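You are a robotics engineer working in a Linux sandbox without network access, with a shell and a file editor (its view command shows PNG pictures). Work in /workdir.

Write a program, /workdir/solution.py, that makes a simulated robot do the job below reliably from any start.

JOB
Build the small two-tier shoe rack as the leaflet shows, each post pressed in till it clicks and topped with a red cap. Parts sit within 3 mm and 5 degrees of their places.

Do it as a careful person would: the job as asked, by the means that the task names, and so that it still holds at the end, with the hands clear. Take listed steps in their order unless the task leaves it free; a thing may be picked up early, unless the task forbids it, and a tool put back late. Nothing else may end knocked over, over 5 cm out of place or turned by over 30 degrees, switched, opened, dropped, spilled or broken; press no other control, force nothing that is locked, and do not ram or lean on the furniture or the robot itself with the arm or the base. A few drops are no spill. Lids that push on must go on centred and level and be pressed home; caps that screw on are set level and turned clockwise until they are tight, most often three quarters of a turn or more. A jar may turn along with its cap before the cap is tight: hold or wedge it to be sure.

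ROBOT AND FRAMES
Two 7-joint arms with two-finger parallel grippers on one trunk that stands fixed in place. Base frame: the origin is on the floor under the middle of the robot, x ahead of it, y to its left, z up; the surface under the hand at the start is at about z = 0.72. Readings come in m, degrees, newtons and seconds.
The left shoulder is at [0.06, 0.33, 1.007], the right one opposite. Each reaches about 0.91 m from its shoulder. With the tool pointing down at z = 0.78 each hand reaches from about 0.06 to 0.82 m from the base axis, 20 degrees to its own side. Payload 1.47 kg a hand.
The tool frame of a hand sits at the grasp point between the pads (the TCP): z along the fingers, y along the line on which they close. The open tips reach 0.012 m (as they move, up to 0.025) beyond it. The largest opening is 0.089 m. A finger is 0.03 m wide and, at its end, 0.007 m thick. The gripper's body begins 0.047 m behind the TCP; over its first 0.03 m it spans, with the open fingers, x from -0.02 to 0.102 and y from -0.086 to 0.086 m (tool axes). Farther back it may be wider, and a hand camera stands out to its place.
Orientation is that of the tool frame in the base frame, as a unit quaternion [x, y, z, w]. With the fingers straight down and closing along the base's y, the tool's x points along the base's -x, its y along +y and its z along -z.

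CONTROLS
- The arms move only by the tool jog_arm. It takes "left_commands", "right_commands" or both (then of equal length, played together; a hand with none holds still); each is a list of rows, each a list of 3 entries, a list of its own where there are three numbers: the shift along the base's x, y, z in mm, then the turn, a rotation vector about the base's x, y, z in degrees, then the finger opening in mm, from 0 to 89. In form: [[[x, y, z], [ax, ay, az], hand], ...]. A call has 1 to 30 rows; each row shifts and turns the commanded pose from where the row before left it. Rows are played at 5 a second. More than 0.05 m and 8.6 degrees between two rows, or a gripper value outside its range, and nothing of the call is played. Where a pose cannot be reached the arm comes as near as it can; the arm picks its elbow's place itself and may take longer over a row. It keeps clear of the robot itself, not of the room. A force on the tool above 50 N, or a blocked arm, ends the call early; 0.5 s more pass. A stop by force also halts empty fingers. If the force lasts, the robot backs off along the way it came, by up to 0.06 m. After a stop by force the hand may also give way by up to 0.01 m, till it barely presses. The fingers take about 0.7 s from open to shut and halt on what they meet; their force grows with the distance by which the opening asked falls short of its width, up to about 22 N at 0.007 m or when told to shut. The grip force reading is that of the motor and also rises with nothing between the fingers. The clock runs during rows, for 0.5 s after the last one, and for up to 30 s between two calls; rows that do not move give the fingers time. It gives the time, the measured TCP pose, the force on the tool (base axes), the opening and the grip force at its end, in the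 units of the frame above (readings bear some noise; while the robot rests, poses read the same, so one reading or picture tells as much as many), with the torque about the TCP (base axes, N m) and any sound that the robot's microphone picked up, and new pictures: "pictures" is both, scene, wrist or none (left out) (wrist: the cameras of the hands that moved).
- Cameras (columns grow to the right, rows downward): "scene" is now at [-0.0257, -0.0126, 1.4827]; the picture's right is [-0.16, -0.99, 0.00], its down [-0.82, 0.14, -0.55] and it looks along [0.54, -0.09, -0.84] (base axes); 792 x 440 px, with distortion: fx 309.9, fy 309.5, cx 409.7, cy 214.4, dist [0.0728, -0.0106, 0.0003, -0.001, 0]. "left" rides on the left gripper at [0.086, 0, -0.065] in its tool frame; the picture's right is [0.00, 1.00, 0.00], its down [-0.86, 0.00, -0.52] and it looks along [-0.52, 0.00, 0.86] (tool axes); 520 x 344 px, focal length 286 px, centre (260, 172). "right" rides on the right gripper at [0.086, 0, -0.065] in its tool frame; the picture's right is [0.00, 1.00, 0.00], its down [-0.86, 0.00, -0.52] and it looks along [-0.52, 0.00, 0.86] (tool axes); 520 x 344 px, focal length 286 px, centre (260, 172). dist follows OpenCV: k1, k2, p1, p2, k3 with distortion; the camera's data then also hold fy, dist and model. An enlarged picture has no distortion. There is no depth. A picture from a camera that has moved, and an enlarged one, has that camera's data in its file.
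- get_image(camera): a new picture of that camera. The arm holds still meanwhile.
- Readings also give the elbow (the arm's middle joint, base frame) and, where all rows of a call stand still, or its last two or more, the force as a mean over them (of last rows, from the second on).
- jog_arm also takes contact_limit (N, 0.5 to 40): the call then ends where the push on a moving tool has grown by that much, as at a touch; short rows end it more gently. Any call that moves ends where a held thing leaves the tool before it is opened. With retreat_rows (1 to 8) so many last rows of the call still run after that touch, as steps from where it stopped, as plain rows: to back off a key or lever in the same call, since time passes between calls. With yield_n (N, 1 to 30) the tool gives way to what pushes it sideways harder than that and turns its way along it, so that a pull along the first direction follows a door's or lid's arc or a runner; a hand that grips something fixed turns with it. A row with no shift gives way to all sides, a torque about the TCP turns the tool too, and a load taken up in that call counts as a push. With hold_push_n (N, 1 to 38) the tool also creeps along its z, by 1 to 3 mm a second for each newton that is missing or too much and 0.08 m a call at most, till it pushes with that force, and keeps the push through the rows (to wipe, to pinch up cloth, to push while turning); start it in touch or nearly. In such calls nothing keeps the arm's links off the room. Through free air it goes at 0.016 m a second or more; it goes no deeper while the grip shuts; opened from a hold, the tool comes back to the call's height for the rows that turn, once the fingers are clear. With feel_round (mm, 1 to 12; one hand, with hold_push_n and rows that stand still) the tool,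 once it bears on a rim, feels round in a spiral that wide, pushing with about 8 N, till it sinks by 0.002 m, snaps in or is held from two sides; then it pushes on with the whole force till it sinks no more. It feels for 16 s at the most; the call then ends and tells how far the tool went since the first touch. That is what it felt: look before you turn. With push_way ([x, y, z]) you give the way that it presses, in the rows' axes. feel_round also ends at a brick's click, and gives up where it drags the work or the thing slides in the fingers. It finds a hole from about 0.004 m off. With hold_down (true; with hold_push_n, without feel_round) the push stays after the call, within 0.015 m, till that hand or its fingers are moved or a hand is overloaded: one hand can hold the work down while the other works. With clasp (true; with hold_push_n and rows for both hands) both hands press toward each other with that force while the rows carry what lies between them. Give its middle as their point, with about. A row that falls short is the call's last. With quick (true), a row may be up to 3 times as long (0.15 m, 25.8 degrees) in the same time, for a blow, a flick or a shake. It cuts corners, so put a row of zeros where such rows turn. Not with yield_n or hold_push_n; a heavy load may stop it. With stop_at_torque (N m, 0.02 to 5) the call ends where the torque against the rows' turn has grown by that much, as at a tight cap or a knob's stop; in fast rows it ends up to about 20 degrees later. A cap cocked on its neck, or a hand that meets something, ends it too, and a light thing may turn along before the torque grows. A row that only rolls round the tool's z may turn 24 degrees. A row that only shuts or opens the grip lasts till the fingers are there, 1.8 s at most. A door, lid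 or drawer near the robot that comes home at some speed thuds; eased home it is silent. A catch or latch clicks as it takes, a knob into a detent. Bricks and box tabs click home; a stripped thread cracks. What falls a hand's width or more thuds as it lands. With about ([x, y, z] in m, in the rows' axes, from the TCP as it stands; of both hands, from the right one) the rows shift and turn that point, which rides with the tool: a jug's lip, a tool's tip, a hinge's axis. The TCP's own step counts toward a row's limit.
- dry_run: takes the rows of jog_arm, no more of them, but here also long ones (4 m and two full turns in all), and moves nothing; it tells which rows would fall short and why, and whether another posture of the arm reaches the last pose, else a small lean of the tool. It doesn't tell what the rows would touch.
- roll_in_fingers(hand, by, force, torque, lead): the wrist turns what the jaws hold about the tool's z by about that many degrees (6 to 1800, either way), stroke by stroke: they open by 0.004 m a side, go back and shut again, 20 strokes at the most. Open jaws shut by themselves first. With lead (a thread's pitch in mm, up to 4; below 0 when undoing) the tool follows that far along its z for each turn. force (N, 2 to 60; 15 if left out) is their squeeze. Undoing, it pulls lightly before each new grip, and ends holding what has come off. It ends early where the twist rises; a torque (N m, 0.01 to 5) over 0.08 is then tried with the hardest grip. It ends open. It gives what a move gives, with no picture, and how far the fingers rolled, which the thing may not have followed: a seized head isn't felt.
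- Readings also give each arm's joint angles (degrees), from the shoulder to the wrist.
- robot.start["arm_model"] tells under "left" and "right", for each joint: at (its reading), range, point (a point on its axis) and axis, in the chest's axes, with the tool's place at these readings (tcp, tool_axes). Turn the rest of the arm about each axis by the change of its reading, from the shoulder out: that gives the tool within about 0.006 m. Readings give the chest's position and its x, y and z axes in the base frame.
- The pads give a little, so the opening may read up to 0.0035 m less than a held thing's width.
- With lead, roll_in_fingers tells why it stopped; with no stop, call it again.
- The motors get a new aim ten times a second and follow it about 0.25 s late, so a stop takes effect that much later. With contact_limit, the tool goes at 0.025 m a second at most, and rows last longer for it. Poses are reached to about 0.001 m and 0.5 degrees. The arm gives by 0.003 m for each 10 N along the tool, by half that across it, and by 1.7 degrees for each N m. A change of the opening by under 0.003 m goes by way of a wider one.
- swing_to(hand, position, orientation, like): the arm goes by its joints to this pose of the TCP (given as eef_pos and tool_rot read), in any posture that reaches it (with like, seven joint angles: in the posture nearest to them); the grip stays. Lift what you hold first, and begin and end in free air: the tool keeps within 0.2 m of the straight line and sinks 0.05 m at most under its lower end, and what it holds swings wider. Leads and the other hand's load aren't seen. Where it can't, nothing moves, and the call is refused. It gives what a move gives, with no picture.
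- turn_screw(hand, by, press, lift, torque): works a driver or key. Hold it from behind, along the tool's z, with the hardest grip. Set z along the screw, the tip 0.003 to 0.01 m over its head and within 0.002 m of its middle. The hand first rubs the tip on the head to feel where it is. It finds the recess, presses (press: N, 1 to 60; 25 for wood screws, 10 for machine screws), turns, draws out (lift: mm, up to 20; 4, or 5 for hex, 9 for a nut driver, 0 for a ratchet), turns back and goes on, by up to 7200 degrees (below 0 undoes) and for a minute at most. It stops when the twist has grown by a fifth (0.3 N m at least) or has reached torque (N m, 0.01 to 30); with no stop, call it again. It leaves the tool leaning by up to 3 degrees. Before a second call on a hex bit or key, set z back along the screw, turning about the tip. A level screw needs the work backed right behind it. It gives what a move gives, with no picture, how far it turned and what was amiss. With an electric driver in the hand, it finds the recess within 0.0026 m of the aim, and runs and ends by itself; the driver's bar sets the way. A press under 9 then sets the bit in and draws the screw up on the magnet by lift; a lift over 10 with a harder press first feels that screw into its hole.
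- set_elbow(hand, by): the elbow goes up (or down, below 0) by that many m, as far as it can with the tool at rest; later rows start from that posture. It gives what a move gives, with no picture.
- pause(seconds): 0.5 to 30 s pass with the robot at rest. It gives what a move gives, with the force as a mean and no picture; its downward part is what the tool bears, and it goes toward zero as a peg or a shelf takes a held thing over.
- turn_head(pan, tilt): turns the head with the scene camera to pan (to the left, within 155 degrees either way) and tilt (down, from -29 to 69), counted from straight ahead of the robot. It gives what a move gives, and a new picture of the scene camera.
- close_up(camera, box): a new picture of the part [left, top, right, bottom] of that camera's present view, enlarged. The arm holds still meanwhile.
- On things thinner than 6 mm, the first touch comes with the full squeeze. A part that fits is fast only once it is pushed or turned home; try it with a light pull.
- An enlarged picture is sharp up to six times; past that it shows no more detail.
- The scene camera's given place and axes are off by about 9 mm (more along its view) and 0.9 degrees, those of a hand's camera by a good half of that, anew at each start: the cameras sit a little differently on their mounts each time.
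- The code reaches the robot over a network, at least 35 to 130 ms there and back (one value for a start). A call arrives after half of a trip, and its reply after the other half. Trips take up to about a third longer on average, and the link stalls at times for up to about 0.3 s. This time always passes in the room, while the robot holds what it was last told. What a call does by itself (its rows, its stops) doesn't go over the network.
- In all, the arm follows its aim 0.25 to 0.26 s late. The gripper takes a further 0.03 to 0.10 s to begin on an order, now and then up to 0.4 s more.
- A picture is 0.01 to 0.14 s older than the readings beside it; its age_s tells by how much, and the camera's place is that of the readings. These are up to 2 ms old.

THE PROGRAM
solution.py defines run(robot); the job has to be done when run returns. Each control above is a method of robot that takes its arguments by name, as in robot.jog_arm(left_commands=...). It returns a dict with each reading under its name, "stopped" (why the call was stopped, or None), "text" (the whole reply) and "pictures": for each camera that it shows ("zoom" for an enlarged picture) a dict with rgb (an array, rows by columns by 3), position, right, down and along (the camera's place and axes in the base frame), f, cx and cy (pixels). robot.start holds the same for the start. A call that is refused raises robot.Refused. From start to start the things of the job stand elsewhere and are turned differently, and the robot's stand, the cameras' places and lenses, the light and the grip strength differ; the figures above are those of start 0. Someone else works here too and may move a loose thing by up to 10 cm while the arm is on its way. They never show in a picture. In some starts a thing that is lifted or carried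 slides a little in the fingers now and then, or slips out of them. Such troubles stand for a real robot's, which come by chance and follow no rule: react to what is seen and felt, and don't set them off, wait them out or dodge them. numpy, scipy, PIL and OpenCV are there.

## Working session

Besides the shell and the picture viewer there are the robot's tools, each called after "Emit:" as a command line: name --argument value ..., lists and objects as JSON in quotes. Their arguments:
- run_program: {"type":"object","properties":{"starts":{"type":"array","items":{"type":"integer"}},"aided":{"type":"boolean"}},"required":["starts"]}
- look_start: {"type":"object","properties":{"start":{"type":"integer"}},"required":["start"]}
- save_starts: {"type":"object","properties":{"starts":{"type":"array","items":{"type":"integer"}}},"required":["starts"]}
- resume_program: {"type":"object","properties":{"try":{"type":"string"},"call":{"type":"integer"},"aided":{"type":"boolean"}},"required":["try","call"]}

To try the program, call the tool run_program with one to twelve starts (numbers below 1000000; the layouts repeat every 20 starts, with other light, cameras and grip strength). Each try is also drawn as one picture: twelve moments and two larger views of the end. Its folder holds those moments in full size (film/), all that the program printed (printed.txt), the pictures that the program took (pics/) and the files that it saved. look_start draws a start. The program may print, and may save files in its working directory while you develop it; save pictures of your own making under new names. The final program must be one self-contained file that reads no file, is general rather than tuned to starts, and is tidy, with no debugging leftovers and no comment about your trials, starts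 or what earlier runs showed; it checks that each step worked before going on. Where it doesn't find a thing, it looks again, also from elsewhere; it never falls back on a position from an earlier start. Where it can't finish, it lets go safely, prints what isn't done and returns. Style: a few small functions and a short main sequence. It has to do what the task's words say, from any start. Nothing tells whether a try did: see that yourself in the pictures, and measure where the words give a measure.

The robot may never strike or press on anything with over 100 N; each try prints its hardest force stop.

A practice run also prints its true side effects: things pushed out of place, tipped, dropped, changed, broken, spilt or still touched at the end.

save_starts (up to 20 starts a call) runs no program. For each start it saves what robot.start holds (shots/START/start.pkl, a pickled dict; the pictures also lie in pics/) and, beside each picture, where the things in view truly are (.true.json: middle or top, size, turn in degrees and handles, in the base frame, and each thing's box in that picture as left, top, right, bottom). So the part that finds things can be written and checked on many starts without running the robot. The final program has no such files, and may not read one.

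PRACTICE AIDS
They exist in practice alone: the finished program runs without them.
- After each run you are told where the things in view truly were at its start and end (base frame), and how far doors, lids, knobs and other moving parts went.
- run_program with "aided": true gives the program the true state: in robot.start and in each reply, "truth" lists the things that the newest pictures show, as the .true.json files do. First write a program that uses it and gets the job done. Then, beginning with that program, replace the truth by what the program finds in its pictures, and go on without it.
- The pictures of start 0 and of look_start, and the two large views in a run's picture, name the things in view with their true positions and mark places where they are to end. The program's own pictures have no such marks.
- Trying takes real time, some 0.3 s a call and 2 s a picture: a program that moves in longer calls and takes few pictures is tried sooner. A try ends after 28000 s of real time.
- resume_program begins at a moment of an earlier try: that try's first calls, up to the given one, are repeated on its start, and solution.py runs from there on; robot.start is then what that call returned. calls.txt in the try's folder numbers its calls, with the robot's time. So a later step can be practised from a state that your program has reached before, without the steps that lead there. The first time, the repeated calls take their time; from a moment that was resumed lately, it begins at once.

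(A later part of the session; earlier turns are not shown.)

```bash
cd /workdir && cat src/5_*.py src/6_*.py
```

```text
# ---------------------------------------------------------------- choosing grasps and ways

TRAVEL_HEIGHT = 0.215  # of the lowest point of a hand, over the board
SPINS = [pose(turn=angle * X) for angle in range(0, 360, 15)]


def grasps(part, board):
    """Tool poses from which the part can be gripped, each with a cost for being off its middle."""
    kind, axis = part.kind, part.pose[:3, 0]
    yaws, tilts, rolls, shifts = range(0, 360, 15), (0, 12, 24, -12, -24), (0,), (0,)
    if abs(axis[2]) < 0.7:
        yaws = np.degrees(np.arctan2(axis[1], axis[0])) + np.array([0, 180])
        tilts += (36, 44, 52, 60) * (kind in (POST, CAP))
        rolls += (10, -10, 20, -20) * (kind is ROD)
        shifts += (0.02, -0.02) * (kind is RAIL)
    fingers = np.vstack([box(*ranges) for ranges in finger_boxes(kind.opening)[:2]])
    tools, costs = [], []
    for yaw, tilt, roll, shift in product(yaws, tilts, rolls, shifts):
        pinch = apply(part.pose, [(kind.pinch + shift) * X])[0]
        tool = shifted(tool_turn(yaw, tilt) @ pose(turn=roll * X), pinch) @ pose(-0.013 * Z)
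        tips = apply(tool, fingers * (1, 0, 1))[:, 2].min()
        lift = max(pinch[2] - kind.depth - tips, board + 0.002 - apply(tool, fingers)[:, 2].min())
        tools.append(shifted(tool, lift * (Z - tool[:3, 1] * tool[2, 1])))
        costs.append(20 * abs(shift))
    return np.array(tools), np.array(costs)


def centred(grip):
    """A part's pose in the tool's frame once the pads have centred it and squared it up."""
    along, across = unit(grip[:3, 0] * (1, 0, 1)), np.copysign(1, grip[1, 1]) * Y
    return pose_of_axes(grip[:3, 3] * (1, 0, 1), along, across, np.cross(along, across))


def equivalents(kind, frames):
    """The poses in which a part of this kind fills these places equally well."""
    turns = SPINS if kind.round else [pose()]
    if kind is ROD:
        turns = turns + [HALF_TURN @ turn for turn in turns]
    return np.array([frame @ turn for frame in frames for turn in turns])


@dataclass
class Plan:
    cost: float
    hand: Hand
    part: Part
    grasp: np.ndarray


class Planner:
    """Weighs tool poses by reach, tilt, twist and the room around the hand."""

    def __init__(self, bench):
        self.bench = bench

    def high_enough(self, tools):
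        """How far tool poses must rise to pass over the rack."""
        corners = np.vstack([box(*ranges) for ranges in hand_boxes(0.04)])
        return self.bench.board + TRAVEL_HEIGHT - apply(tools, corners)[..., 2].min(-1)

    def ways_out(self, tools, kind, slanted):
        """For each pose, the one just clear of the part's seat, and the one at travel height."""
        clear = shifted(tools, (kind.engage + 0.008) * Z)
        away = tools[..., :3, 2] / np.minimum(tools[..., 2:3, 2], -0.3) if slanted else Z
        return clear, shifted(clear, np.maximum(self.high_enough(clear), 0)[..., None] * away)

    def room(self, hand, tools, opening, balls):
        """The least gap around the hand and the forearm in each pose."""
        boxes = hand_boxes(opening)
        corners = np.vstack([box(*ranges) for ranges in boxes[4:]])
        over_board = apply(tools, corners)[..., 2].min(-1) - self.bench.board - 0.008
        wrist = hand.posture(tools)[0]
        forearm = np.stack([wrist + share * (hand.shoulder + 0.15 * Z - wrist)
                            for share in (0, 0.12, 0.24)], axis=1)
        tall = balls[balls[:, 2] > self.bench.board + 0.02]
        beside = (norm(forearm[:, :, None] - tall[:, :3], axis=-1) - tall[:, 3]).min((1, 2)) - 0.06
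        return np.minimum.reduce([box_gaps(tools, boxes, balls), over_board, beside])

    def costs(self, hand, stages, opening, balls):
        """The cost of each option, given as poses at its stages; infinite where it can't be done."""
        _, spare, twist = hand.posture(stages)
        tilt = np.degrees(np.arccos(np.clip(-stages[0, :, 2, 2], -1, 1)))
        spare, cost = spare.min(0), np.full(stages.shape[1], np.inf)
        fine = (spare > 0.006) & (spare < 0.46) & (tilt < 62)
        if fine.any():
            room = np.min([self.room(hand, tools[fine], opening, balls) for tools in stages], axis=0)
            cost[fine] = np.where(room > -0.005, 2 * np.maximum(1 - room / 0.012, 0) ** 2, np.inf)
        return (cost + tilt / 40 + np.maximum(1 - spare / 0.035, 0) ** 2 - 0.4 * spare + 0.2
                + 0.7 * (twist[0] / 180) ** 6)

    def approaches(self, hand, tools, kind, balls):
        """For each tool pose its cost and the poses on the better way out."""
        options = []
        for slanted in (False, True):
            clear, high = self.ways_out(tools, kind, slanted)
            stages = np.array([tools, clear, (2 * clear + high) / 3, (clear + 2 * high) / 3, high])
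            options.append((self.costs(hand, stages, kind.opening, balls) + 0.05 * slanted, high))
            if options[0][0].min() < 0.6 and len(tools) > 1:
                break
        costs, highs = (np.array(values) for values in zip(*options))
        return costs.min(0), clear, highs[costs.argmin(0), np.arange(len(tools))]

    def landing(self, hand, part, grip, goals, near=None):
        """The best tool pose that puts the part at one of the goals: cost, pose, clear, high."""
        tools = goals @ inv(grip)
        tools = tools[tools[:, 2, 2] < -0.45]
        if not len(tools):
            return np.inf, None, None, None
        costs, clear, high = self.approaches(hand, tools, part.kind, self.bench.balls(but=part))
        if near is not None:
            costs = costs + [norm(turn_between(near, tool)) / 60 for tool in tools]
        best = costs.argmin()
        return costs[best], tools[best], clear[best], high[best]

    def plan(self, parts, goals, hands):
        """The best way to bring one of the parts to one of the goals, or None."""
        options = []
        for hand, part in product(hands, parts):
            tools, extra = grasps(part, self.bench.board)
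            extra = extra + 1.5 * distance(part.pose, goals[0])
            costs = extra + self.approaches(hand, tools, part.kind, self.bench.balls(but=part))[0]
            options += [Plan(cost, hand, part, tool) for cost, tool in zip(costs, tools)
                        if np.isfinite(cost)]
        best, weighed = None, {}
        for option in sorted(options, key=lambda option: option.cost):
            if best and option.cost > best.cost:
                break
            grip = inv(option.grasp) @ option.part.pose
            key = (option.hand, *np.round(grip[:3, 0], 1), *np.round(grip[:3, 3], 2))
            if key not in weighed:
                weighed[key] = self.landing(option.hand, option.part, grip, goals)[0]
            option.cost += weighed[key]
            if option.cost < (best.cost if best else np.inf):
                best = option
        return best

    def viewpoints(self, hand, point, but=None):
        """Tool poses at travel height whose camera looks at the point, with their costs."""
        cameras = np.array([tool_turn(yaw, tilt) @ HAND_CAMERA
                            for yaw in range(0, 360, 30) for tilt in (-12, 0, 15, 30)])
        sight = cameras[:, :3, 2]
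        tools = shifted(cameras, point - cameras[:, :3, 3] - 0.3 * sight) @ inv(HAND_CAMERA)
        tools = shifted(tools, np.maximum(self.high_enough(tools), 0)[:, None] * sight / sight[:, 2:])
        balls = self.bench.balls(but)
        costs = self.costs(hand, tools[None], WIDE_OPEN, balls + (0, 0, 0, 0.01))
        if but is not None:
            line = [((-0.008, 0.008), (-0.008, 0.008), (0, 0.31))]
            costs += (but.kind is CAP) * np.degrees(np.arccos(-sight[:, 2])) / 25
            costs += 1.5 * (box_gaps(tools @ HAND_CAMERA, line, balls) < 0.004)
        return tools, costs

    def way(self, hand, end, load=None):
        """Targets that bring the hand, and a load given as (part, grip), safely to the end."""
        start, balls = hand.pose, self.bench.balls(but=load and load[0])
        vias = [(*apply(self.bench.rack, [(x, y, 0)])[0, :2], max(start[2, 3], end[2, 3]) + up)
                for up in (0, 0.07, 0.14) for x in (0, -0.2, 0.06) for y in (0, -0.24, 0.24)]
        ways = sorted(([shifted(tool, via - tool[:3, 3]) for tool in (start, end)] + [end]
                       for via in vias),
                      key=lambda way: distance(start, way[0]) + distance(way[0], end))
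        best = -np.inf, None
        for way in [[end]] + ways:
            poses = hand.route(way, 0.02)
            gaps = self.room(hand, poses, float(hand.reading("opening")), balls)
            if load:
                kind = load[0].kind
                body = [((-kind.half, kind.half), *[(-kind.radius, kind.radius)] * 2)]
                gaps = np.minimum(gaps, box_gaps(poses @ load[1], body, balls))
            margins = np.minimum(gaps, hand.posture(poses)[1] + 0.012)
            best = max(best, (margins.min(), way), key=lambda option: option[0])
            if best[0] > min(0.018, margins[0] - 0.003, margins[-1] - 0.003):
                break
        return best[1]


# ---------------------------------------------------------------- the job

FIRM_GRIP = (0.0007, 0.0002, 0.0015, 0.1, 0.4, 0.1)  # how well a held part's pose is known
SLID_GRIP = (0.008, 0.0003, 0.008, 0.2, 8, 0.2)      # and once it has slid or swung between the pads
ATTEMPTS = 10                                        # setbacks allowed in one step


class Builder:
    def __init__(self, robot):
        self.rig = Rig(robot)
        self.bench = Bench(self.rig)
        self.planner = Planner(self.bench)
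        self.load = None  # (part, its pose in the tool's frame) while one is held

    def travel(self, hand, end):
        """Brings one hand to a pose at travel height, with the other one out of the way."""
        for other in self.rig.hands:
            if other is not hand:
                self.park(other)
        arrived = hand.move(*self.planner.way(hand, end, self.load))
        self.check_load(hand)
        if not arrived:
            raise Setback("the arm was stopped on its way")

    def park(self, hand):
        if distance(hand.pose, hand.rest) > 0.03:
            rise = self.planner.high_enough(hand.pose)
            if rise > 0.005:
                hand.move(shifted(hand.pose, rise * Z), step=0.02)
            hand.move(*self.planner.way(hand, hand.rest))
            hand.unfold()

    def check_load(self, hand):
        if self.load and not hand.holds(self.load[0].kind):
            name, self.load = self.load[0].kind.name, None
            raise Setback(f"a {name} is not in the fingers")

    def rack_view(self, camera, extra=()):
        corners = apply(self.bench.rack, box((-0.13, 0.13), (-0.165, 0.165), (0, 0.2)))
        return self.bench.note_clutter(self.rig.view(camera, [*corners, *extra]), rack=False)

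    def prepare(self):
        """Clears the view, finds the rack and calibrates the three cameras on it."""
        bench, rig = self.bench, self.rig
        for hand in rig.hands:
            here = hand.pose
            hand.move(shifted(here, (min(0.4 - here[0, 3], 0), 0, max(1.07 - here[2, 3], 0))))
            hand.unfold()
        for pan, tilt in ((0, 55), (25, 50), (-25, 50), (0, 40), (0, 66)):
            rig.call("turn_head", pan=pan, tilt=tilt)
            middle = View(rig.pictures["scene"], pose())
            middle = middle.point_at(middle.centre, BOARD_HEIGHT)
            view = rig.view("scene", box((-0.3, 0.3), (-0.45, 0.45), (0,)) + middle)
            if bench.find_rack(view, grid(middle, 0.33, 0.45, BOARD_HEIGHT + 0.012)):
                break
        else:
            raise Setback("the lower tier was not found")
        bench.origin = bench.rack
        bench.find_leaflet(rig.view("scene", bench.area()))
        views = [self.rack_view("scene")]
        for hand in rig.hands:
            views += self.views_round_rack(hand)
        slack = {"left": (0.005, 0.5), "right": (0.005, 0.5), "scene": (0.01, 1)}
        if bench.calibrate(views, slack, (0.015, 0.015, 0.001, 0.02, 0.02, 2),
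                           (0.02, 0.012, 0.008, 0.004, 0.002, 0.0012, 0.0012)) < 0.6:
            raise Setback("the cameras do not agree on the rack")
        bench.origin = bench.rack
        self.park(rig.hands[-1])
        bench.find_leaflet(rig.view("scene", bench.area()))

    def views_round_rack(self, hand):
        """Pictures of the rack from all round, by turns slanted and from above."""
        tools, costs = self.planner.viewpoints(hand, self.bench.rack[:3, 3] + 0.02 * Z)
        twists, tilts = hand.posture(tools)[2], np.degrees(np.arcsin(tools[:, 2, 0]))
        views = []
        for twist, tilt in ((-130, -12), (-65, 30), (0, -12), (65, 30), (130, -12)):
            self.travel(hand, tools[np.argmin(costs + abs(twists - twist) / 40 + abs(tilts - tilt) / 12)])
            views.append(self.rack_view(hand.side))
        return views

    def look_around(self, kind):
        """Surveys the bench with the scene camera and, while such parts are missing, the hands'."""
        bench = self.bench
        for hand in self.rig.hands:
            self.park(hand)
        bench.follow_rack(self.rack_view("scene"))
        for sideways in ((-0.62, 0.02), (-0.08, 0.56)):
            bench.survey(self.rig.view("scene", bench.area(sideways)))
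        for y, x in product((-0.42, -0.24, 0, 0.24, 0.42), (-0.14, 0.1)):
            if not bench.loose_parts(kind) or kind is POST and bench.missing(kind):
                point = apply(bench.origin, [(x, y, 0)])[0]
                hand = self.rig.hand("left" if point[1] > 0 else "right")
                hand.asked = WIDE_OPEN
                if self.go_and_face(hand, point):
                    bench.survey(self.rig.view(hand.side, box(*[(-1, 1)] * 3) + point))
        if not bench.loose_parts(kind):
            bench.refuted.clear()

    def go_and_face(self, hand, point, part=None, near=None):
        """Points the hand's camera at a spot, if the arm can."""
        tools, costs = self.planner.viewpoints(hand, point, part)
        near = hand.pose if near is None else near
        costs += [norm(turn_between(near, tool)) / 120 for tool in tools]
        if np.isfinite(costs.min()):
            self.travel(hand, tools[costs.argmin()])
        return np.isfinite(costs.min())

    def part_view(self, camera, part, margin=0.015):
        corners = np.vstack([part.balls()[:, :3] + shift for shift in box(*[(-1, 1)] * 3)
                             * (part.kind.radius + margin)])
        return self.bench.note_clutter(self.rig.view(camera, corners), but=part)

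    def examine(self, plan):
        """Takes a close look at the part before it is gripped."""
        hand, part = plan.hand, plan.part
        hand.asked = WIDE_OPEN
        if not self.go_and_face(hand, part.pose[:3, 3], part, plan.grasp):
            raise Setback(f"no way to look at a {part.kind.name}")
        views = [self.part_view(hand.side, part, 0.025)]
        for shift in 0.01 * np.array([0 * X, X, -X, Y, -Y]):
            seen, share = refit(Part(part.kind, shifted(part.pose, shift)), views, self.bench.board)
            if share > 0.65 and belief(seen, views[0]) > 0.5:
                part.pose = seen.pose
                return
        self.bench.loose.remove(part)
        self.bench.refuted.append(part)
        raise Setback(f"a {part.kind.name} is not where it was")

    def pick(self, plan):
        hand, part, grasp = plan.hand, plan.part, plan.grasp
        kind = part.kind
        _, (clear,), (high,) = self.planner.approaches(hand, grasp[None], kind,
                                                       self.bench.balls(but=part))
        hand.asked = kind.opening
        self.travel(hand, high)
        above = shifted(grasp, 0.03 * Z)
        hand.move(clear if clear[2, 3] > above[2, 3] else above, step=0.025)
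        hand.settle(above)
        if not hand.lower(0.03, force=4, step=0.003):
            hand.move(shifted(hand.pose, 0.001 * Z))
            if hand.pose[2, 3] - grasp[2, 3] > 0.009:
                hand.move(clear, high, step=0.025)
                raise Setback(f"the fingers met something beside a {kind.name}")
        hand.fingers(0)
        self.bench.loose.remove(part)
        self.load = part, centred(inv(hand.pose) @ part.pose)
        if not hand.holds(kind):
            hand.fingers(kind.opening)
        hand.move(clear, step=0.008)
        hand.move(high, step=0.025)
        self.check_load(hand)

    def measure_load(self, hand):
        """Sees how the part sits in the fingers, and whether the rack has moved."""
        part, grip = self.load
        kind, tool = part.kind, hand.pose
        part.pose = tool @ grip
        scene = self.rack_view("scene", part.balls()[:, :3] + 0.03 * Z)
        scene.cluttered |= scene.mask_of(part.bodies(), 4)
        self.bench.follow_rack(scene)
        views = [self.bench.note_clutter(scene)]
        if kind is not ROD:
            views.append(self.part_view(hand.side, part))
        pads = tool @ pose(0.013 * Z)
        part.pose, share = best_fit(kind.shape, [part.pose], views, FIRM_GRIP, axes=pads)
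        slides = sorted(product((0, 0.012, -0.012, 0.03, -0.03), (0, 0.01), (0, 6, -6, 14, -14)),
                        key=lambda slide: norm(np.multiply(slide, (100, 100, 0.15))))
        starts = [pads @ pose((x, 0, z), swing * Y) @ inv(pads) @ tool @ grip for x, z, swing in slides]
        slid = best_fit(kind.shape, starts[:1 if share > 0.7 else None], views, SLID_GRIP, 0.75, axes=pads)
        if slid[1] > share + 0.12:
            part.pose, share = slid
        self.check_load(hand)
        if share < 0.4:
            raise Setback(f"the {kind.name} in the fingers was not made out")
        self.load = part, inv(tool) @ part.pose

    def landing(self, hand, frames, near=None):
        part, grip = self.load
        cost, *poses = self.planner.landing(hand, part, grip, equivalents(part.kind, frames), near)
        if not np.isfinite(cost):
            raise Setback(f"the {part.kind.name} cannot be brought to its place as it is held")
        return poses

    def set_in(self, hand, seat):
        """Puts the held part into a seat of the rack and presses it home."""
        kind, bench = self.load[0].kind, self.bench
        for attempt in range(1, 5):
            tool, clear, high = self.landing(hand, [bench.rack @ kind.seats[seat]])
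            aside = (bench.rack[:3, 3] - tool[:3, 3]) * (0, 0.35, 0) * (kind is POST)
            self.travel(hand, shifted(high, aside))
            self.measure_load(hand)
            tool, clear, high = self.landing(hand, [bench.rack @ kind.seats[seat]], hand.pose)
            self.travel(hand, high)
            hand.settle(shifted(tool, (kind.engage + 0.004) * Z))
            self.check_load(hand)
            self.rig.sounds.clear()
            if hand.lower(0.012, force=3.5, step=0.001):
                hand.lower(kind.engage - 0.007, force=6, step=0.002)
            if hand.pose[2, 3] - tool[2, 3] > 0.006 and attempt > 0:
                hand.press(kind.push, feel_round=4)
            if hand.pose[2, 3] - tool[2, 3] < 0.006 and self.pressed_home(hand, kind, tool):
                self.release(hand, clear, high)
                return
            hand.move(clear, high, step=0.008)
            self.check_load(hand)
        raise Setback(f"a {kind.name} would not go in")

    def pressed_home(self, hand, kind, tool):
        for force in (kind.push, 2 * kind.push):
            hand.press(force)
            clicked = any("snap" in sound or "click" in sound for sound in self.rig.sounds)
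            if clicked if kind is POST else hand.pose[2, 3] - tool[2, 3] < 0.0025:
                return True
        return False

    def release(self, hand, clear, high):
        kind, self.load = self.load[0].kind, None
        hand.play([(0.00025 * max(hand.reading("contact_force")[2] - 1, 0) * Z, 0 * Z)])
        hand.fingers(kind.opening)
        hand.move(shifted(hand.pose, (clear[2, 3] - hand.pose[2, 3]) * Z), high, step=0.02)

    def set_down(self, hand, frames):
        """Lays the held part down on the board, in one of these poses."""
        part, grip = self.load
        tool, clear, high = self.landing(hand, frames)
        self.travel(hand, high)
        hand.move(clear, step=0.02)
        hand.lower(clear[2, 3] - tool[2, 3] + 0.004, force=3, step=0.002)
        self.bench.loose.append(Part(part.kind, hand.pose @ grip))
        self.release(hand, clear, high)

    def free_places(self, part):
        """Poses in which the part could rest on the board beside the rack, the roomiest first."""
        kind, balls = part.kind, self.bench.balls(but=part)
        spots = [(-0.163, y, 90) for y in np.arange(-0.21, 0.22, 0.07)]
        spots += [(x, y, 0) for x in (-0.06, 0) for y in (-0.215, -0.245, -0.275)]
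        stances = [pose(), HALF_TURN] + [UPRIGHT] * (kind is CAP)
        height = 0.011 if kind is RAIL else kind.radius
        frames = np.array([self.bench.origin @ pose((x, y, height), yaw * Z) @ stance
                           for x, y, yaw in spots for stance in stances])
        gaps = box_gaps(frames, [((-kind.half, kind.half), *[(-kind.radius, kind.radius)] * 2)], balls)
        return [frames[k] for k in np.argsort(-np.minimum(gaps, 0.04), kind="stable") if gaps[k] > 0.012]

    def choose(self, kind, seat, parts):
        """A plan that brings one of the parts to the seat, or else to a place on the way there."""
        hands = self.rig.hands
        goals = equivalents(kind, [self.bench.rack @ kind.seats[seat]])
        best = self.planner.plan(parts, goals, hands), None
        cost = best[0].cost if best[0] else np.inf
        for part in parts if cost > 4 else []:
            others, self.bench.loose = self.bench.loose, [p for p in self.bench.loose if p is not part]
            for place in self.free_places(part):
                onward = self.planner.plan([Part(kind, place)], goals, hands)
                first = onward and self.planner.plan([part], equivalents(kind, [place]), hands)
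                if first and first.cost + onward.cost + 1 < cost:
                    best, cost = (first, place), first.cost + onward.cost + 1
            self.bench.loose = others
        if best[0] is None:
            raise Setback(f"no {kind.name} was found that can be taken")
        return best

    def confirm(self, hand, kind, seat):
        """Looks whether the part sits in its place, and measures the rack anew with it."""
        bench = self.bench
        place = bench.rack @ kind.seats[seat]
        hand.asked = WIDE_OPEN
        self.go_and_face(hand, place[:3, 3] if kind is not POST else place[:3, 3] - 0.04 * Z)
        views = [self.rack_view(hand.side), self.rack_view("scene")]
        bench.built.append((kind, seat))
        bench.calibrate(views, {"scene": (0.002, 0.2)}, FLAT_SLACK, (0.004, 0.002, 0.0012))
        bench.built.pop()
        place = bench.rack @ kind.seats[seat]
        views = [bench.note_clutter(view, rack=kind is not CAP) for view in views]
        frame = fit(kind.shape, place, views, (0.003, 0.003, 0.003, 2, 2, 2))
        lean = np.degrees(np.arccos(min(frame[:3, 0] @ place[:3, 0], 1)))
        if support(kind.shape, frame, views) < 0.4 or distance(frame, place) > 0.003 or lean > 5:
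            raise Setback(f"a {kind.name} does not sit in its place")
        bench.built.append((kind, seat))

    def add_part(self, kind, seat):
        """Takes one part a stage further: into its seat or, where need be, to a better place."""
        plan, _ = self.choose(kind, seat, self.bench.loose_parts(kind))
        self.examine(plan)
        plan, stop = self.choose(kind, seat, [plan.part])
        try:
            self.pick(plan)
            if stop is None:
                self.set_in(plan.hand, seat)
                self.confirm(plan.hand, kind, seat)
            else:
                self.set_down(plan.hand, [stop])
        finally:
            if self.load:
                self.set_down(plan.hand, self.free_places(self.load[0]))

    def do_step(self, kind):
        setbacks, stale = 0, True
        while self.bench.open_seats(kind):
            try:
                if stale or not self.bench.loose_parts(kind):
                    self.look_around(kind)
                stale = False
                self.add_part(kind, self.bench.open_seats(kind)[0])
            except Setback as setback:
                print(f"Trying again: {setback}.")
                setbacks, stale = setbacks + 1, True
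                if setbacks > ATTEMPTS:
                    raise

    def finish(self):
        for hand in self.rig.hands:
            self.park(hand)
        left = [f"{len(self.bench.open_seats(kind))} {kind.name}(s)" for kind in STEPS
                if self.bench.open_seats(kind)]
        print("Not fitted: " + ", ".join(left) if left else "The shoe rack is built.")


def run(robot):
    builder = Builder(robot)
    try:
        builder.prepare()
        for kind in STEPS:
            builder.do_step(kind)
    except (Setback, robot.Refused) as reason:
        print(f"Stopped: {reason}.")
    builder.finish()
```

```bash
cd /workdir && cat wrap.py t1.py mont.py; ls runs runs/009* | head -120; nproc; free -m
```

```text
"""Development wrapper: logs calls, estimates against the truth, and overlays."""
import pickle,time,traceback,os,numpy as np,cv2,rack
from rack import *
OUT=None; CALLS=[]; TRUTH={}; N=[0]; T=[0]; DIR='.'; B=[None]; LAST={}
KIND={k.name:k for k in STEPS}
def log(*a):
    OUT.write(f'{N[0]:3d} {T[0]:4.0f} '+' '.join(str(x) for x in a)+'\n'); OUT.flush()
def state(b):
    c=b.bench
    return dict(rack=c.rack,origin=c.origin,leaflet=c.leaflet,built=[(k.name,s) for k,s in c.built],loose=[(p.kind.name,p.pose.copy()) for p in c.loose],mounts=dict(b.rig.mounts),
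                load=b.load and (b.load[0].kind.name,b.load[1].copy()),asked=[h.asked for h in b.rig.hands])
def restore(b,s):
    c=b.bench; c.rack,c.origin,c.leaflet=s['rack'],s['origin'],s['leaflet']; c.built=[(KIND[k],i) for k,i in s['built']]; c.loose=[Part(KIND[k],p) for k,p in s['loose']]; b.rig.mounts=s['mounts']
    b.load=s['load'] and (Part(KIND[s['load'][0]],pose()),s['load'][1])
    for h,a in zip(b.rig.hands,s['asked']): h.asked=a
def slim(r):
    r=dict(r); P={}
    for k,v in (r.get('pictures') or {}).items():
        os.makedirs(f'{DIR}/v',exist_ok=True); cv2.imwrite(f'{DIR}/v/{N[0]:03d}_{k}.jpg',v['rgb'][...,::-1],[1,97,cv2.IMWRITE_JPEG_SAMPLING_FACTOR,cv2.IMWRITE_JPEG_SAMPLING_FACTOR_444]); P[k]={a:b for a,b in v.items() if a!='rgb'}
    r['pictures']=P; return r
class Proxy:
    def __init__(s,robot): s.r=robot; s.start=robot.start; s.Refused=robot.Refused; CALLS.append(('start',{},slim(robot.start),None))
    def __getattr__(s,name):
        def f(**k):
            st=B[0] and state(B[0])
            try: r=getattr(s.r,name)(**k)
            except s.Refused as e: N[0]+=1; log('  REFUSED',name,str(e)[:200]); CALLS.append((name,k,{},st)); raise
            N[0]+=1; T[0]=r.get('time',T[0]); CALLS.append((name,k,slim(r),st))
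            if r.get('pictures') and 'truth' in r: TRUTH['t']=r['truth']
            odd=[l for l in r['text'].split('\n') if l and not l.startswith(('left_','right_','left joints','right joints','time','chest','head')) and 'has an f' not in l and 'as much as was asked' not in l and l!='heard: snap']
            if odd: log('  !',name,' | '.join(odd)[:230])
            if N[0]%50==0: pickle.dump(CALLS,open(f'{DIR}/calls.pkl','wb'))
            return r
        return f
def mm(v): return np.round(np.array(v)*1000,1).tolist()
def err(name,T):
    L=[t for t in TRUTH.get('t',[]) if name in t['name']]
    if not L: return ''
    t=min(L,key=lambda t:norm(np.array(t['centre'])-T[:3,3])); d=T[:3,3]-t['centre']+((0,0,.021) if name=='tier' else 0*Z)
    return f"err{mm(d)}"+(f" y{t['yaw']:.0f}" if name in('rail','rod') else '')+(f" t{t['tilt']}" if t['tilt'] and name!='rod' else '')
def desc(T):
    el=np.degrees(np.arcsin(np.clip(T[2,0],-1,1)))
    return f'{np.round(T[:3,3]*1000).astype(int).tolist()}'+(f' az{np.degrees(np.arctan2(T[1,0],T[0,0])):.1f}' if abs(el)<80 else '')+f' el{el:.0f}'
def tool(T): return f'yaw{(np.degrees(np.arctan2(-T[0,1],T[1,1])))%360:.0f} tilt{np.degrees(np.arcsin(T[2,0])):.0f}'+(f' roll{np.degrees(np.arcsin(T[2,1])):.0f}' if abs(T[2,1])>.05 else '')
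def J(h): return 'J'+str(np.round(h.reading('joint angles')).astype(int).tolist()).replace(' ','')
def draw(items,v,g=.7):
    im=(255*(v.rgb[...,::-1]/255.)**g).astype(np.uint8).copy(); im[v.covered>0]=im[v.covered>0]*.75+(50,0,0)
    for shape,T in items:
        seen=inv(v.pose)@T; e=match_edges(shape,v,seen,.002); ok=(abs(e.misfit(v,seen))<np.maximum(.0008,e.scale))&(e.strength>0)
        for p,o in zip(v.pixels(apply(seen,e.points)),ok): cv2.circle(im,tuple(np.round(p*16).astype(int)),14,(0,255,0) if o else (255,0,255),-1,cv2.LINE_AA,4)
    return im
def save(tag,items,views):
    for k,v in enumerate(views): cv2.imwrite(f'{DIR}/dbg_{N[0]:03d}_{tag}{k}.jpg',draw(items,v))
def hook(owner,name,after=None,before=None,always=None):
    f=getattr(owner,name)
    def g(*a,**k):
        if before: before(*a,**k)
        try: r=f(*a,**k)
        except Setback:
            if always: always(*a,**k)
            raise
        if after: after(r,*a,**k)
        return r
    setattr(owner,name,g)
def install():
    hook(View,'__init__',lambda r,v,p,m:setattr(v,'rgb',p['rgb']))
    hook(Builder,'__init__',lambda r,b,*a:B.__setitem__(0,b))
    hook(rack,'support',lambda r,shape,frame,views,among=None,*a:among or LAST.update(s=r,shape=shape,frame=frame,views=views))
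    hook(Setback,'__init__',lambda r,s,m:log('SETBACK',m))
    def cal(r,b,views,ms,*a):
        if len(ms)>1 or r<.65: log('  cal',f'{r:.2f}',mm(b.rack[:3,3]),desc(b.rack),err('tier',b.rack),{c[0]:mm(b.rig.mounts[c][:3,3]) for c in ms} if len(ms)>1 else ''); save('cal',[(b.rack_shape(),b.rack)],views)
    hook(Bench,'calibrate',cal)
    hook(Bench,'find_leaflet',lambda r,b,v:support(LEAFLET,b.leaflet,[v])>.8 or log('  leaflet',desc(b.leaflet),f"{LAST['s']:.2f}"))
    def sur0(b,v): LAST['loose']=list(b.loose)
    def sur(r,b,v,*a):
        f=lambda p:f"{p.kind.name}{np.round(p.pose[:2,3]*1000).astype(int).tolist()}".replace(' ','')+(f'{np.degrees(np.arctan2(p.pose[1,0],p.pose[0,0])):.0f}' if p.kind is RAIL else '')
        log('survey',v.camera,*['+'+f(p) for p in b.loose if p not in LAST['loose']],*['-'+f(p) for p in LAST['loose'] if p not in b.loose],'missing',[b.missing(k) for k in STEPS])
        v.cluttered=v.mask([]); save('survey',[(p.shape,p.pose) for p in b.loose],[v])
    hook(Bench,'survey',sur,sur0)
    def ch(r,b,k,s,parts): LAST['choice']=f"{k.name} {s} {r[0].hand.side} {r[0].cost:.2f} {desc(r[0].part.pose)} {tool(r[0].grasp)} {'' if r[1] is None else 'via '+desc(r[1])}"
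    hook(Builder,'choose',ch)
    def ex0(b,p): LAST['seen']=f"look {LAST['s']:.2f} {err(p.part.kind.name,p.part.pose)}"; save('look',[(LAST['shape'],LAST['frame'])],LAST['views'])
    hook(Builder,'examine',lambda r,b,p:ex0(b,p),None,lambda b,p:(ex0(b,p),log('  ',LAST['choice'],LAST['seen'])))
    hook(Builder,'pick',lambda r,b,p:log('  picked',p.hand.reading('opening'),J(p.hand)),lambda b,p:log('PICK',LAST['choice'],LAST['seen']))
    def ml0(b,h): LAST['grip']=b.load[1].copy()
    def ml(r,b,h):
        if not b.load: return
        p=b.load[0]; g=inv(h.pose)@p.pose; v=LAST['views']
        log('  held',*[f'{support(p.kind.shape,p.pose,[x]):.2f}' for x in v],'slid',mm(g[:3,3]-LAST['grip'][:3,3]),f"{turn_between(LAST['grip'],g)[1]:.1f}",err(p.kind.name,p.pose),tool(h.pose),J(h))
        save('held',[(p.kind.shape,p.pose)],v)
    hook(Builder,'measure_load',ml,ml0,lambda b,h:ml(0,b,h))
    hook(Hand,'lower',lambda r,h,d,force,step:r or log('    touch',mm(h.pose[2,3]),force))
    def mv(r,h,*t,**k):
        if not r or distance(h.pose,t[-1])>.004: log('    short',h.side,mm(h.pose[:3,3]-t[-1][:3,3]),f'{norm(turn_between(h.pose,t[-1])):.1f}',J(h))
    hook(Hand,'move',mv)
    hook(Builder,'pressed_home',lambda r,b,h,k,t:LAST.update(pr=f"{r} {mm(h.pose[:3,3]-t[:3,3])} F{h.reading('contact_force').tolist()}") or r or log('  pressed',LAST['pr']))
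    def cf(r,b,h,k,s):
        log('  set',LAST.get('pr'),'conf',f"{LAST['s']:.2f}",mm(LAST['frame'][:3,3]-(b.bench.rack@k.seats[s])[:3,3]),err(k.name,b.bench.rack@k.seats[s]),'rack',mm(b.bench.rack[:2,3]-b.bench.origin[:2,3])); save('conf',[(k.shape,LAST['frame'])],LAST['views'])
    hook(Builder,'confirm',cf,None,lambda *a:cf(0,*a))
def run(robot,main=None):
    global OUT
    OUT=open(f'{DIR}/log.txt','w'); install(); t=time.time(); c=time.process_time()
    try: (main or rack.run)(Proxy(robot))
    except Exception: log(traceback.format_exc()[-1500:]); print('CRASH')
    finally:
        log('END real',round(time.time()-t),'cpu',round(time.process_time()-c)); pickle.dump(CALLS,open(f'{DIR}/calls.pkl','wb'))
import pickle,time,wrap,sys
from wrap import *
wrap.OUT=sys.stdout; wrap.DIR='/tmp'; install()
D=pickle.load(open('runs/006_start0/views.pkl','rb'))
x=pickle.load(open('cal0.pkl','rb'))
class Rb: start=pickle.load(open('shots/0/start.pkl','rb'))
b=Builder(Rb); B=b.bench
v=View(D[1][2],pose(x[16:19],np.degrees(x[19:22]))); v.camera='scene'; t=time.time()
print(B.find_rack(v,grid((.5,0),.33,.45,.743)),B.rack[:3,3],time.time()-t); B.origin=B.rack
B.find_leaflet(v); hook(rack,'belief',lambda r,p,v:r>.3 and print('   ',p.kind.name,desc(p.pose),round(r,2),round(v.darkness[v.mask_of(p.bodies(),0)>0].mean(),2))); B.survey(v); print(time.time()-t)
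M={'left':pose((.0028,-.0029,-.0066),(-.02,.15,-.33)),'right':pose((.0067,.0016,-.0041),(-.63,.02,-.36))}
for i,k,F in ((21,CAP,pose((.3,-.25,.7426))@UPRIGHT),(20,CAP,pose((.3,-.25,.7426))@UPRIGHT),(9,RAIL,pose((.51,-.33,.7418),181*Z)),(14,RAIL,pose((.51,-.33,.7418),181*Z)),(28,ROD,pose((.442,.188,.747))),(17,POST,pose((.342,-.372,.8135))@UPRIGHT)):
    w=View(D[i][2],M[D[i][1]]); w.camera=D[i][1]; t=time.time(); p,s=refit(Part(k,F),[w],.731); print(k.name,mm(p.pose[:3,3]),desc(p.pose),round(s,2),round(belief(p,w),2),round(w.darkness[w.mask_of(p.bodies(),0)>0].mean(),2),round(time.time()-t,2))
for k in STEPS:
    for s in range(len(k.seats)):
        p,stop=b.choose(k,s,B.loose_parts(k)); B.loose.remove(p.part); B.built.append((k,s)); print(LAST['choice'])
import sys,cv2,numpy as np
# usage: mont.py out cols width gamma files...
out,cols,w,g=sys.argv[1],int(sys.argv[2]),int(sys.argv[3]),float(sys.argv[4])
ims=[]
for f in sys.argv[5:]:
    im=cv2.imread(f); h=int(im.shape[0]*w/im.shape[1]); im=cv2.resize(im,(w,h),interpolation=cv2.INTER_AREA if w<im.shape[1] else cv2.INTER_CUBIC)
    im=(255*(im/255.)**g).astype(np.uint8)
    cv2.putText(im,'/'.join(f.split('/')[-3:])[-34:-4],(2,11),0,0.4,(255,255,0),1); ims.append(im)
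H=max(i.shape[0] for i in ims); ims=[np.pad(i,((0,H-i.shape[0]),(0,0),(0,0))) for i in ims]
while len(ims)%cols: ims.append(ims[0]*0)
cv2.imwrite(out,np.vstack([np.hstack(ims[i:i+cols]) for i in range(0,len(ims),cols)]))
runs:
002_start1
003_start0
004_start0
005_start0
006_start0
007_start0
008_start0
009_start0
009_start1
009_start9

runs/009_start0:
calls.pkl
calls.txt
dbg_031_cal0.jpg
dbg_031_cal1.jpg
dbg_031_cal10.jpg
dbg_031_cal2.jpg
dbg_031_cal3.jpg
dbg_031_cal4.jpg
dbg_031_cal5.jpg
dbg_031_cal6.jpg
dbg_031_cal7.jpg
dbg_031_cal8.jpg
dbg_031_cal9.jpg
dbg_037_survey0.jpg
dbg_038_survey0.jpg
dbg_040_look0.jpg
dbg_053_held0.jpg
dbg_053_held1.jpg
dbg_067_conf0.jpg
dbg_067_conf1.jpg
dbg_069_look0.jpg
dbg_082_held0.jpg
dbg_082_held1.jpg
dbg_096_conf0.jpg
dbg_096_conf1.jpg
dbg_098_look0.jpg
dbg_111_held0.jpg
dbg_111_held1.jpg
dbg_125_conf0.jpg
dbg_125_conf1.jpg
dbg_127_look0.jpg
dbg_140_held0.jpg
dbg_140_held1.jpg
dbg_154_conf0.jpg
dbg_154_conf1.jpg
dbg_158_survey0.jpg
dbg_159_survey0.jpg
dbg_161_look0.jpg
dbg_173_survey0.jpg
dbg_174_survey0.jpg
dbg_176_look0.jpg
dbg_185_survey0.jpg
dbg_186_survey0.jpg
dbg_188_look0.jpg
dbg_200_survey0.jpg
dbg_201_survey0.jpg
dbg_203_look0.jpg
dbg_215_survey0.jpg
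dbg_216_survey0.jpg
dbg_218_look0.jpg
dbg_230_survey0.jpg
dbg_231_survey0.jpg
dbg_233_look0.jpg
dbg_245_survey0.jpg
dbg_246_survey0.jpg
dbg_248_look0.jpg
dbg_260_survey0.jpg
dbg_261_survey0.jpg
dbg_263_look0.jpg
dbg_275_survey0.jpg
dbg_276_survey0.jpg
dbg_278_look0.jpg
dbg_290_survey0.jpg
dbg_291_survey0.jpg
dbg_293_look0.jpg
dbg_305_survey0.jpg
dbg_306_survey0.jpg
dbg_308_look0.jpg
film
film.png
log.txt
pics
printed.txt
solution.py
v

runs/009_start1:
calls.pkl
calls.txt
dbg_031_cal0.jpg
dbg_031_cal1.jpg
dbg_031_cal10.jpg
dbg_031_cal2.jpg
dbg_031_cal3.jpg
dbg_031_cal4.jpg
dbg_031_cal5.jpg
dbg_031_cal6.jpg
dbg_031_cal7.jpg
dbg_031_cal8.jpg
dbg_031_cal9.jpg
dbg_037_survey0.jpg
dbg_038_survey0.jpg
dbg_040_look0.jpg
dbg_053_held0.jpg
dbg_053_held1.jpg
dbg_067_conf0.jpg
dbg_067_conf1.jpg
dbg_069_look0.jpg
dbg_082_held0.jpg
dbg_082_held1.jpg
dbg_096_conf0.jpg
dbg_096_conf1.jpg
dbg_099_look0.jpg
dbg_112_held0.jpg
dbg_112_held1.jpg
dbg_126_conf0.jpg
dbg_126_conf1.jpg
2
               total        used        free      shared  buff/cache   available
Mem:            3984         207        3874          13          53        3777
Swap:              0           0           0
```

```bash
cd /workdir && for s in 0 9 1; do echo == $s; head -48 runs/009_start$s/log.txt | cut -c1-220; done; python3 mont.py m.jpg 2 800 1 runs/009_start{0,9,1}/dbg_037_survey0.jpg runs/009_start{0,9,1}/dbg_038_survey0.jpg
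```

```text
== 0
 31   52   cal 0.86 [469.9, -30.2, 730.7] [470, -30, 731] az0.1 el-0 err[-0.1, -0.2, -0.3] {'l': [2.5, -2.8, -6.0], 'r': [6.0, 1.7, -3.6], 's': [-3.4, -7.6, 5.3]}
 37   64 survey scene +post[481,-375] +post[551,-375] +post[411,-375] +post[341,-376] +rail[515,-332]2 +rail[619,-11]90 +cap[314,-111] +cap[304,106] +cap[298,-250] +cap[275,-34] missing [0, 0, 4, 0]
 38   64 survey scene +rod[439,336] +rod[439,286] +rod[440,236] +rod[440,186] missing [0, 0, 0, 0]
 40   72 PICK post 0 right 1.46 [480, -375, 813] el90 yaw180 tilt-0  look 0.94 err[0.0, 0.2, 0.2]
 50   85   picked 0.0147 J[-26,-9,19,126,4,63,-9]
 53   88   held 0.98 0.88 slid [-0.2, -0.7, 0.8] 0.3 err[0.2, -0.5, -1.1] yaw225 tilt0 J[15,42,38,64,-25,81,4]
 64  104     short right [-0.5, -0.5, -4.8] 0.3 J[27,52,34,46,-26,88,4]
 67  105   set True [0.2, -0.6, -0.8] F[-1.7, -0.3, 8.1] conf 0.93 [0.0, -0.0, 0.1] err[0.1, -0.2, -0.7] rack [0.3, -0.2]
 69  111 PICK post 1 right 0.93 [340, -375, 813] el90 yaw165 tilt-0  look 0.94 err[0.5, -0.2, 0.4]
 79  124   picked 0.0149 J[-27,-40,15,149,10,69,-4]
 82  127   held 0.94 0.91 slid [0.3, 0.2, 1.3] 0.2 err[0.8, -0.3, -0.4] yaw195 tilt-0 J[-13,13,69,110,-13,66,47]
 96  144   set True [0.3, 0.6, 0.0] F[1.2, -3.8, 10.1] conf 0.81 [0.1, 0.0, -0.1] err[0.3, 0.0, -0.6] rack [0.7, 0.4]
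 98  148 PICK post 2 right 0.59 [551, -375, 814] el90 yaw180 tilt-0  look 0.97 err[0.5, -0.2, 0.5]
108  161   picked 0.0147 J[-49,6,46,111,-5,65,-1]
111  163   held 0.95 0.96 slid [0.2, -0.1, -0.7] -0.2 err[1.0, 0.8, 1.2] yaw240 tilt1 J[-25,27,58,94,-24,71,-22]
125  181   set True [-1.2, 0.1, 0.7] F[-0.7, -1.6, 9.0] conf 0.93 [0.0, 0.0, 0.1] err[0.2, -0.3, -0.3] rack [-0.7, -0.2]
127  184 PICK post 3 right 0.48 [411, -375, 814] el90 yaw180 tilt-0  look 0.97 err[0.6, -0.1, 0.6]
137  197   picked 0.0148 J[-50,-29,38,138,19,67,-24]
140  200   held 0.95 0.92 slid [-0.9, 0.0, 0.8] 0.1 err[-0.3, 0.3, -0.7] yaw240 tilt0 J[-23,-32,50,135,26,69,-48]
154  217   set True [0.3, 0.3, -0.6] F[-1.1, -1.7, 9.5] conf 0.94 [-0.0, -0.0, -0.1] err[0.4, 0.2, -0.4] rack [-0.6, 0.4]
158  222 survey scene missing [0, 0, 0, 0]
159  222 survey scene missing [0, 0, 0, 0]
161  227 PICK rail 0 right 1.11 [514, -332, 742] az2.2 el0 yaw182 tilt-0  look 0.85 err[0.1, -0.2, -0.1] y92
168  237     touch 765.9 4
170  240 SETBACK the fingers met something beside a rail
173  243 survey scene missing [0, 0, 0, 0]
174  243 survey scene missing [0, 0, 0, 0]
176  247 PICK rail 0 right 1.11 [514, -332, 742] az2.2 el0 yaw182 tilt-0  look 0.85 err[0.1, -0.2, -0.1] y92
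180  255     touch 765.6 4
182  258 SETBACK the fingers met something beside a rail
185  261 survey scene missing [0, 0, 0, 0]
186  261 survey scene missing [0, 0, 0, 0]
188  265 PICK rail 0 right 1.11 [514, -332, 742] az2.2 el0 yaw182 tilt-0  look 0.85 err[0.3, -0.2, -0.1] y92
195  275     touch 765.8 4
197  278 SETBACK the fingers met something beside a rail
200  281 survey scene missing [0, 0, 0, 0]
201  281 survey scene missing [0, 0, 0, 0]
203  286 PICK rail 0 right 1.11 [514, -332, 742] az2.2 el0 yaw182 tilt-0  look 0.85 err[0.4, 0.0, -0.1] y92
210  296     touch 765.7 4
212  299 SETBACK the fingers met something beside a rail
215  302 survey scene missing [0, 0, 0, 0]
216  302 survey scene missing [0, 0, 0, 0]
218  306 PICK rail 0 right 1.11 [514, -332, 742] az2.2 el0 yaw182 tilt-0  look 0.85 err[0.3, -0.3, -0.1] y92
225  317     touch 766.1 4
227  320 SETBACK the fingers met something beside a rail
230  324 survey scene missing [0, 0, 0, 0]
231  324 survey scene missing [0, 0, 0, 0]
233  328 PICK rail 0 right 1.11 [514, -332, 742] az2.2 el0 yaw182 tilt-0  look 0.84 err[0.1, -0.3, -0.1] y92
== 9
 31   58   cal 0.86 [620.0, 20.3, 730.7] [620, 20, 731] az0.1 el-0 err[0.0, 0.3, -0.3] {'l': [0.8, -1.0, 1.1], 'r': [3.9, 3.2, -7.6], 's': [4.4, -1.8, -6.1]}
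 35   70   leaflet [800, -56, 720] az1.0 el-28 0.62
 37   70 survey scene +post[491,-325] +post[701,-325] +post[561,-325] +post[631,-325] +rail[734,-280]-3 +cap[460,-66] +cap[453,99] +cap[446,-153] missing [0, 1, 4, 1]
 38   70 survey scene +rod[589,387] +rod[589,337] +cap[436,197] +rod[597,240] missing [0, 1, 1, 0]
 40   86 SETBACK a post is not where it was
 40   86    post 0 left 2.41 [491, -325, 813] el90 yaw120 tilt24  look 0.42 err[0.7, 0.1, 0.1]
 43   92 survey scene missing [1, 1, 1, 0]
 44   92 survey scene missing [1, 1, 1, 0]
 46  103 survey right +rail[449,-206]108 -cap[443,-152] missing [1, 0, 1, 1]
 48  106 survey right +post[704,-245] missing [0, 0, 1, 1]
 48  106 SETBACK no post was found that can be taken
 51  114 survey scene +cap[446,-153] -rail[453,-206]108 missing [0, 1, 1, 0]
 52  114 survey scene missing [0, 1, 1, 0]
 52  114 SETBACK no post was found that can be taken
 54  114 survey scene missing [0, 1, 1, 0]
 55  114 survey scene missing [0, 1, 1, 0]
 55  114 SETBACK no post was found that can be taken
 57  114 survey scene missing [0, 1, 1, 0]
 58  114 survey scene missing [0, 1, 1, 0]
 58  114 SETBACK no post was found that can be taken
 60  114 survey scene missing [0, 1, 1, 0]
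 61  114 survey scene missing [0, 1, 1, 0]
 61  114 SETBACK no post was found that can be taken
 63  114 survey scene missing [0, 1, 1, 0]
 64  114 survey scene missing [0, 1, 1, 0]
 64  114 SETBACK no post was found that can be taken
 66  114 survey scene missing [0, 1, 1, 0]
 67  114 survey scene missing [0, 1, 1, 0]
 67  114 SETBACK no post was found that can be taken
 69  114 survey scene missing [0, 1, 1, 0]
 70  114 survey scene missing [0, 1, 1, 0]
 70  114 SETBACK no post was found that can be taken
 72  114 survey scene missing [0, 1, 1, 0]
 73  114 survey scene missing [0, 1, 1, 0]
 73  114 SETBACK no post was found that can be taken
 75  114 survey scene missing [0, 1, 1, 0]
 76  114 survey scene missing [0, 1, 1, 0]
 76  114 SETBACK no post was found that can be taken
 76  114 END real 256 cpu 129
== 1
 31   57   cal 0.86 [470.1, 120.4, 730.3] [470, 120, 730] az0.2 el-0 err[0.1, 0.4, -0.7] {'l': [0.7, -0.4, -7.5], 'r': [-0.8, -6.2, 4.1], 's': [-1.7, 4.4, 17.6]}
 37   68 survey scene +post[552,-224] +post[482,-225] +post[412,-225] +post[342,-225] +rail[397,-93]-9 +rail[462,-155]0 +cap[292,244] +cap[292,101] +cap[389,-278] missing [0, 0, 4, 1]
 38   68 survey scene +rod[439,437] +rod[439,337] +cap[290,303] +rod[445,392] missing [0, 0, 1, 0]
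 40   80 PICK post 0 left 1.10 [410, -225, 813] el90 yaw135 tilt-0  look 0.91 err[0.0, 0.1, -0.2]
 50   93   picked 0.0151 J[-95,-51,125,58,39,87,-3]
 53   96   held 0.97 0.63 slid [-0.3, -0.6, 0.0] 0.2 err[-0.0, 0.3, -0.9] yaw165 tilt-0 J[-105,-30,105,101,30,73,-23]
 67  112   set True [0.3, 0.0, 0.0] F[-2.9, 2.5, 8.3] conf 0.91 [-0.0, -0.0, 0.0] err[-0.3, 0.5, -1.3] rack [0.0, -0.2]
 69  117 PICK post 1 left 0.97 [340, -225, 813] el90 yaw120 tilt-0  look 0.92 err[0.2, 0.3, -0.3]
 79  130   picked 0.0151 J[-81,-43,123,73,36,82,-16]
 82  133   held 0.95 0.89 slid [0.2, -0.2, 0.0] -0.0 err[-0.1, 0.4, -0.4] yaw150 tilt0 J[-23,-37,38,143,24,70,-30]
 96  149   set True [0.6, -0.3, 0.2] F[-1.6, 3.3, 8.9] conf 0.83 [-0.0, 0.0, 0.3] err[0.0, 0.2, -1.3] rack [0.5, 0.2]
 99  157 PICK post 2 right 0.61 [550, -224, 813] el90 yaw195 tilt-0  look 0.98 err[0.1, 0.7, -0.4]
109  169   picked 0.0148 J[-22,7,36,109,-5,65,1]
112  171   held 0.97 0.81 slid [-0.4, -1.2, -0.5] -0.2 err[0.9, -0.1, -0.3] yaw180 tilt0 J[11,37,36,72,-22,78,46]
126  188   set True [0.5, 0.4, 0.7] F[-3.5, -1.7, 8.6] conf 0.89 [0.2, -0.0, -0.0] err[-0.2, 1.0, -1.3] rack [-0.1, 0.0]
128  190 PICK post 3 right 0.57 [480, -224, 813] el90 yaw195 tilt-0  look 0.98 err[0.1, 0.7, -0.2]
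138  202   picked 0.0147 J[-26,-9,39,124,6,63,-6]
141  205   held 0.97 0.90 slid [0.3, 0.1, 0.5] 0.2 err[0.0, 0.3, -0.5] yaw180 tilt0 J[-19,0,68,117,0,62,49]
155  221 SETBACK a post does not sit in its place
155  221   set True [-0.5, -0.1, -0.1] F[0.1, -1.5, 8.5] conf 0.69 [0.7, 0.0, -4.2] err[0.4, 0.6, -1.3] rack [-0.1, -0.4]
158  226 survey scene missing [1, 0, 1, 0]
159  226 survey scene +post[440,479] missing [0, 0, 1, 0]
161  235 SETBACK a post is not where it was
161  235    post 3 left 6.34 [440, 479, 742] az0.0 el-2 yaw0 tilt36  look 0.33 err[74.9, 220.3, -96.2]
164  239 survey scene +post[746,-425] missing [0, 0, 1, 0]
165  239 survey scene missing [0, 0, 1, 0]
165  239 SETBACK no post was found that can be taken
167  239 survey scene missing [0, 0, 1, 0]
168  239 survey scene missing [0, 0, 1, 0]
168  239 SETBACK no post was found that can be taken
170  239 survey scene missing [0, 0, 1, 0]
171  239 survey scene missing [0, 0, 1, 0]
171  239 SETBACK no post was found that can be taken
173  239 survey scene -post[744,-426] missing [1, 0, 1, 0]
174  239 survey scene missing [1, 0, 1, 0]
176  257 survey right missing [1, 0, 1, 0]
178  261 survey right +post[418,-248] missing [0, 0, 1, 0]
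180  268 SETBACK a post is not where it was
180  268    post 3 right 3.34 [418, -248, 742] az0.1 el1 yaw0 tilt36  look 0.29 err[52.7, -227.5, -96.2]
184  276 survey scene missing [1, 0, 1, 0]
185  276 survey scene missing [1, 0, 1, 0]
187  283 survey right missing [1, 0, 1, 0]
189  287 survey right +post[407,-239] missing [0, 0, 1, 0]
192  298 SETBACK a post is not where it was
192  298    post 3 left 2.85 [407, -239, 731] az179.0 el0 yaw179 tilt36  look 0.29 err[42.0, -218.2, -107.2]
195  304 survey scene missing [1, 0, 1, 0]
196  304 survey scene missing [1, 0, 1, 0]
198  312 survey right missing [1, 0, 1, 0]
```

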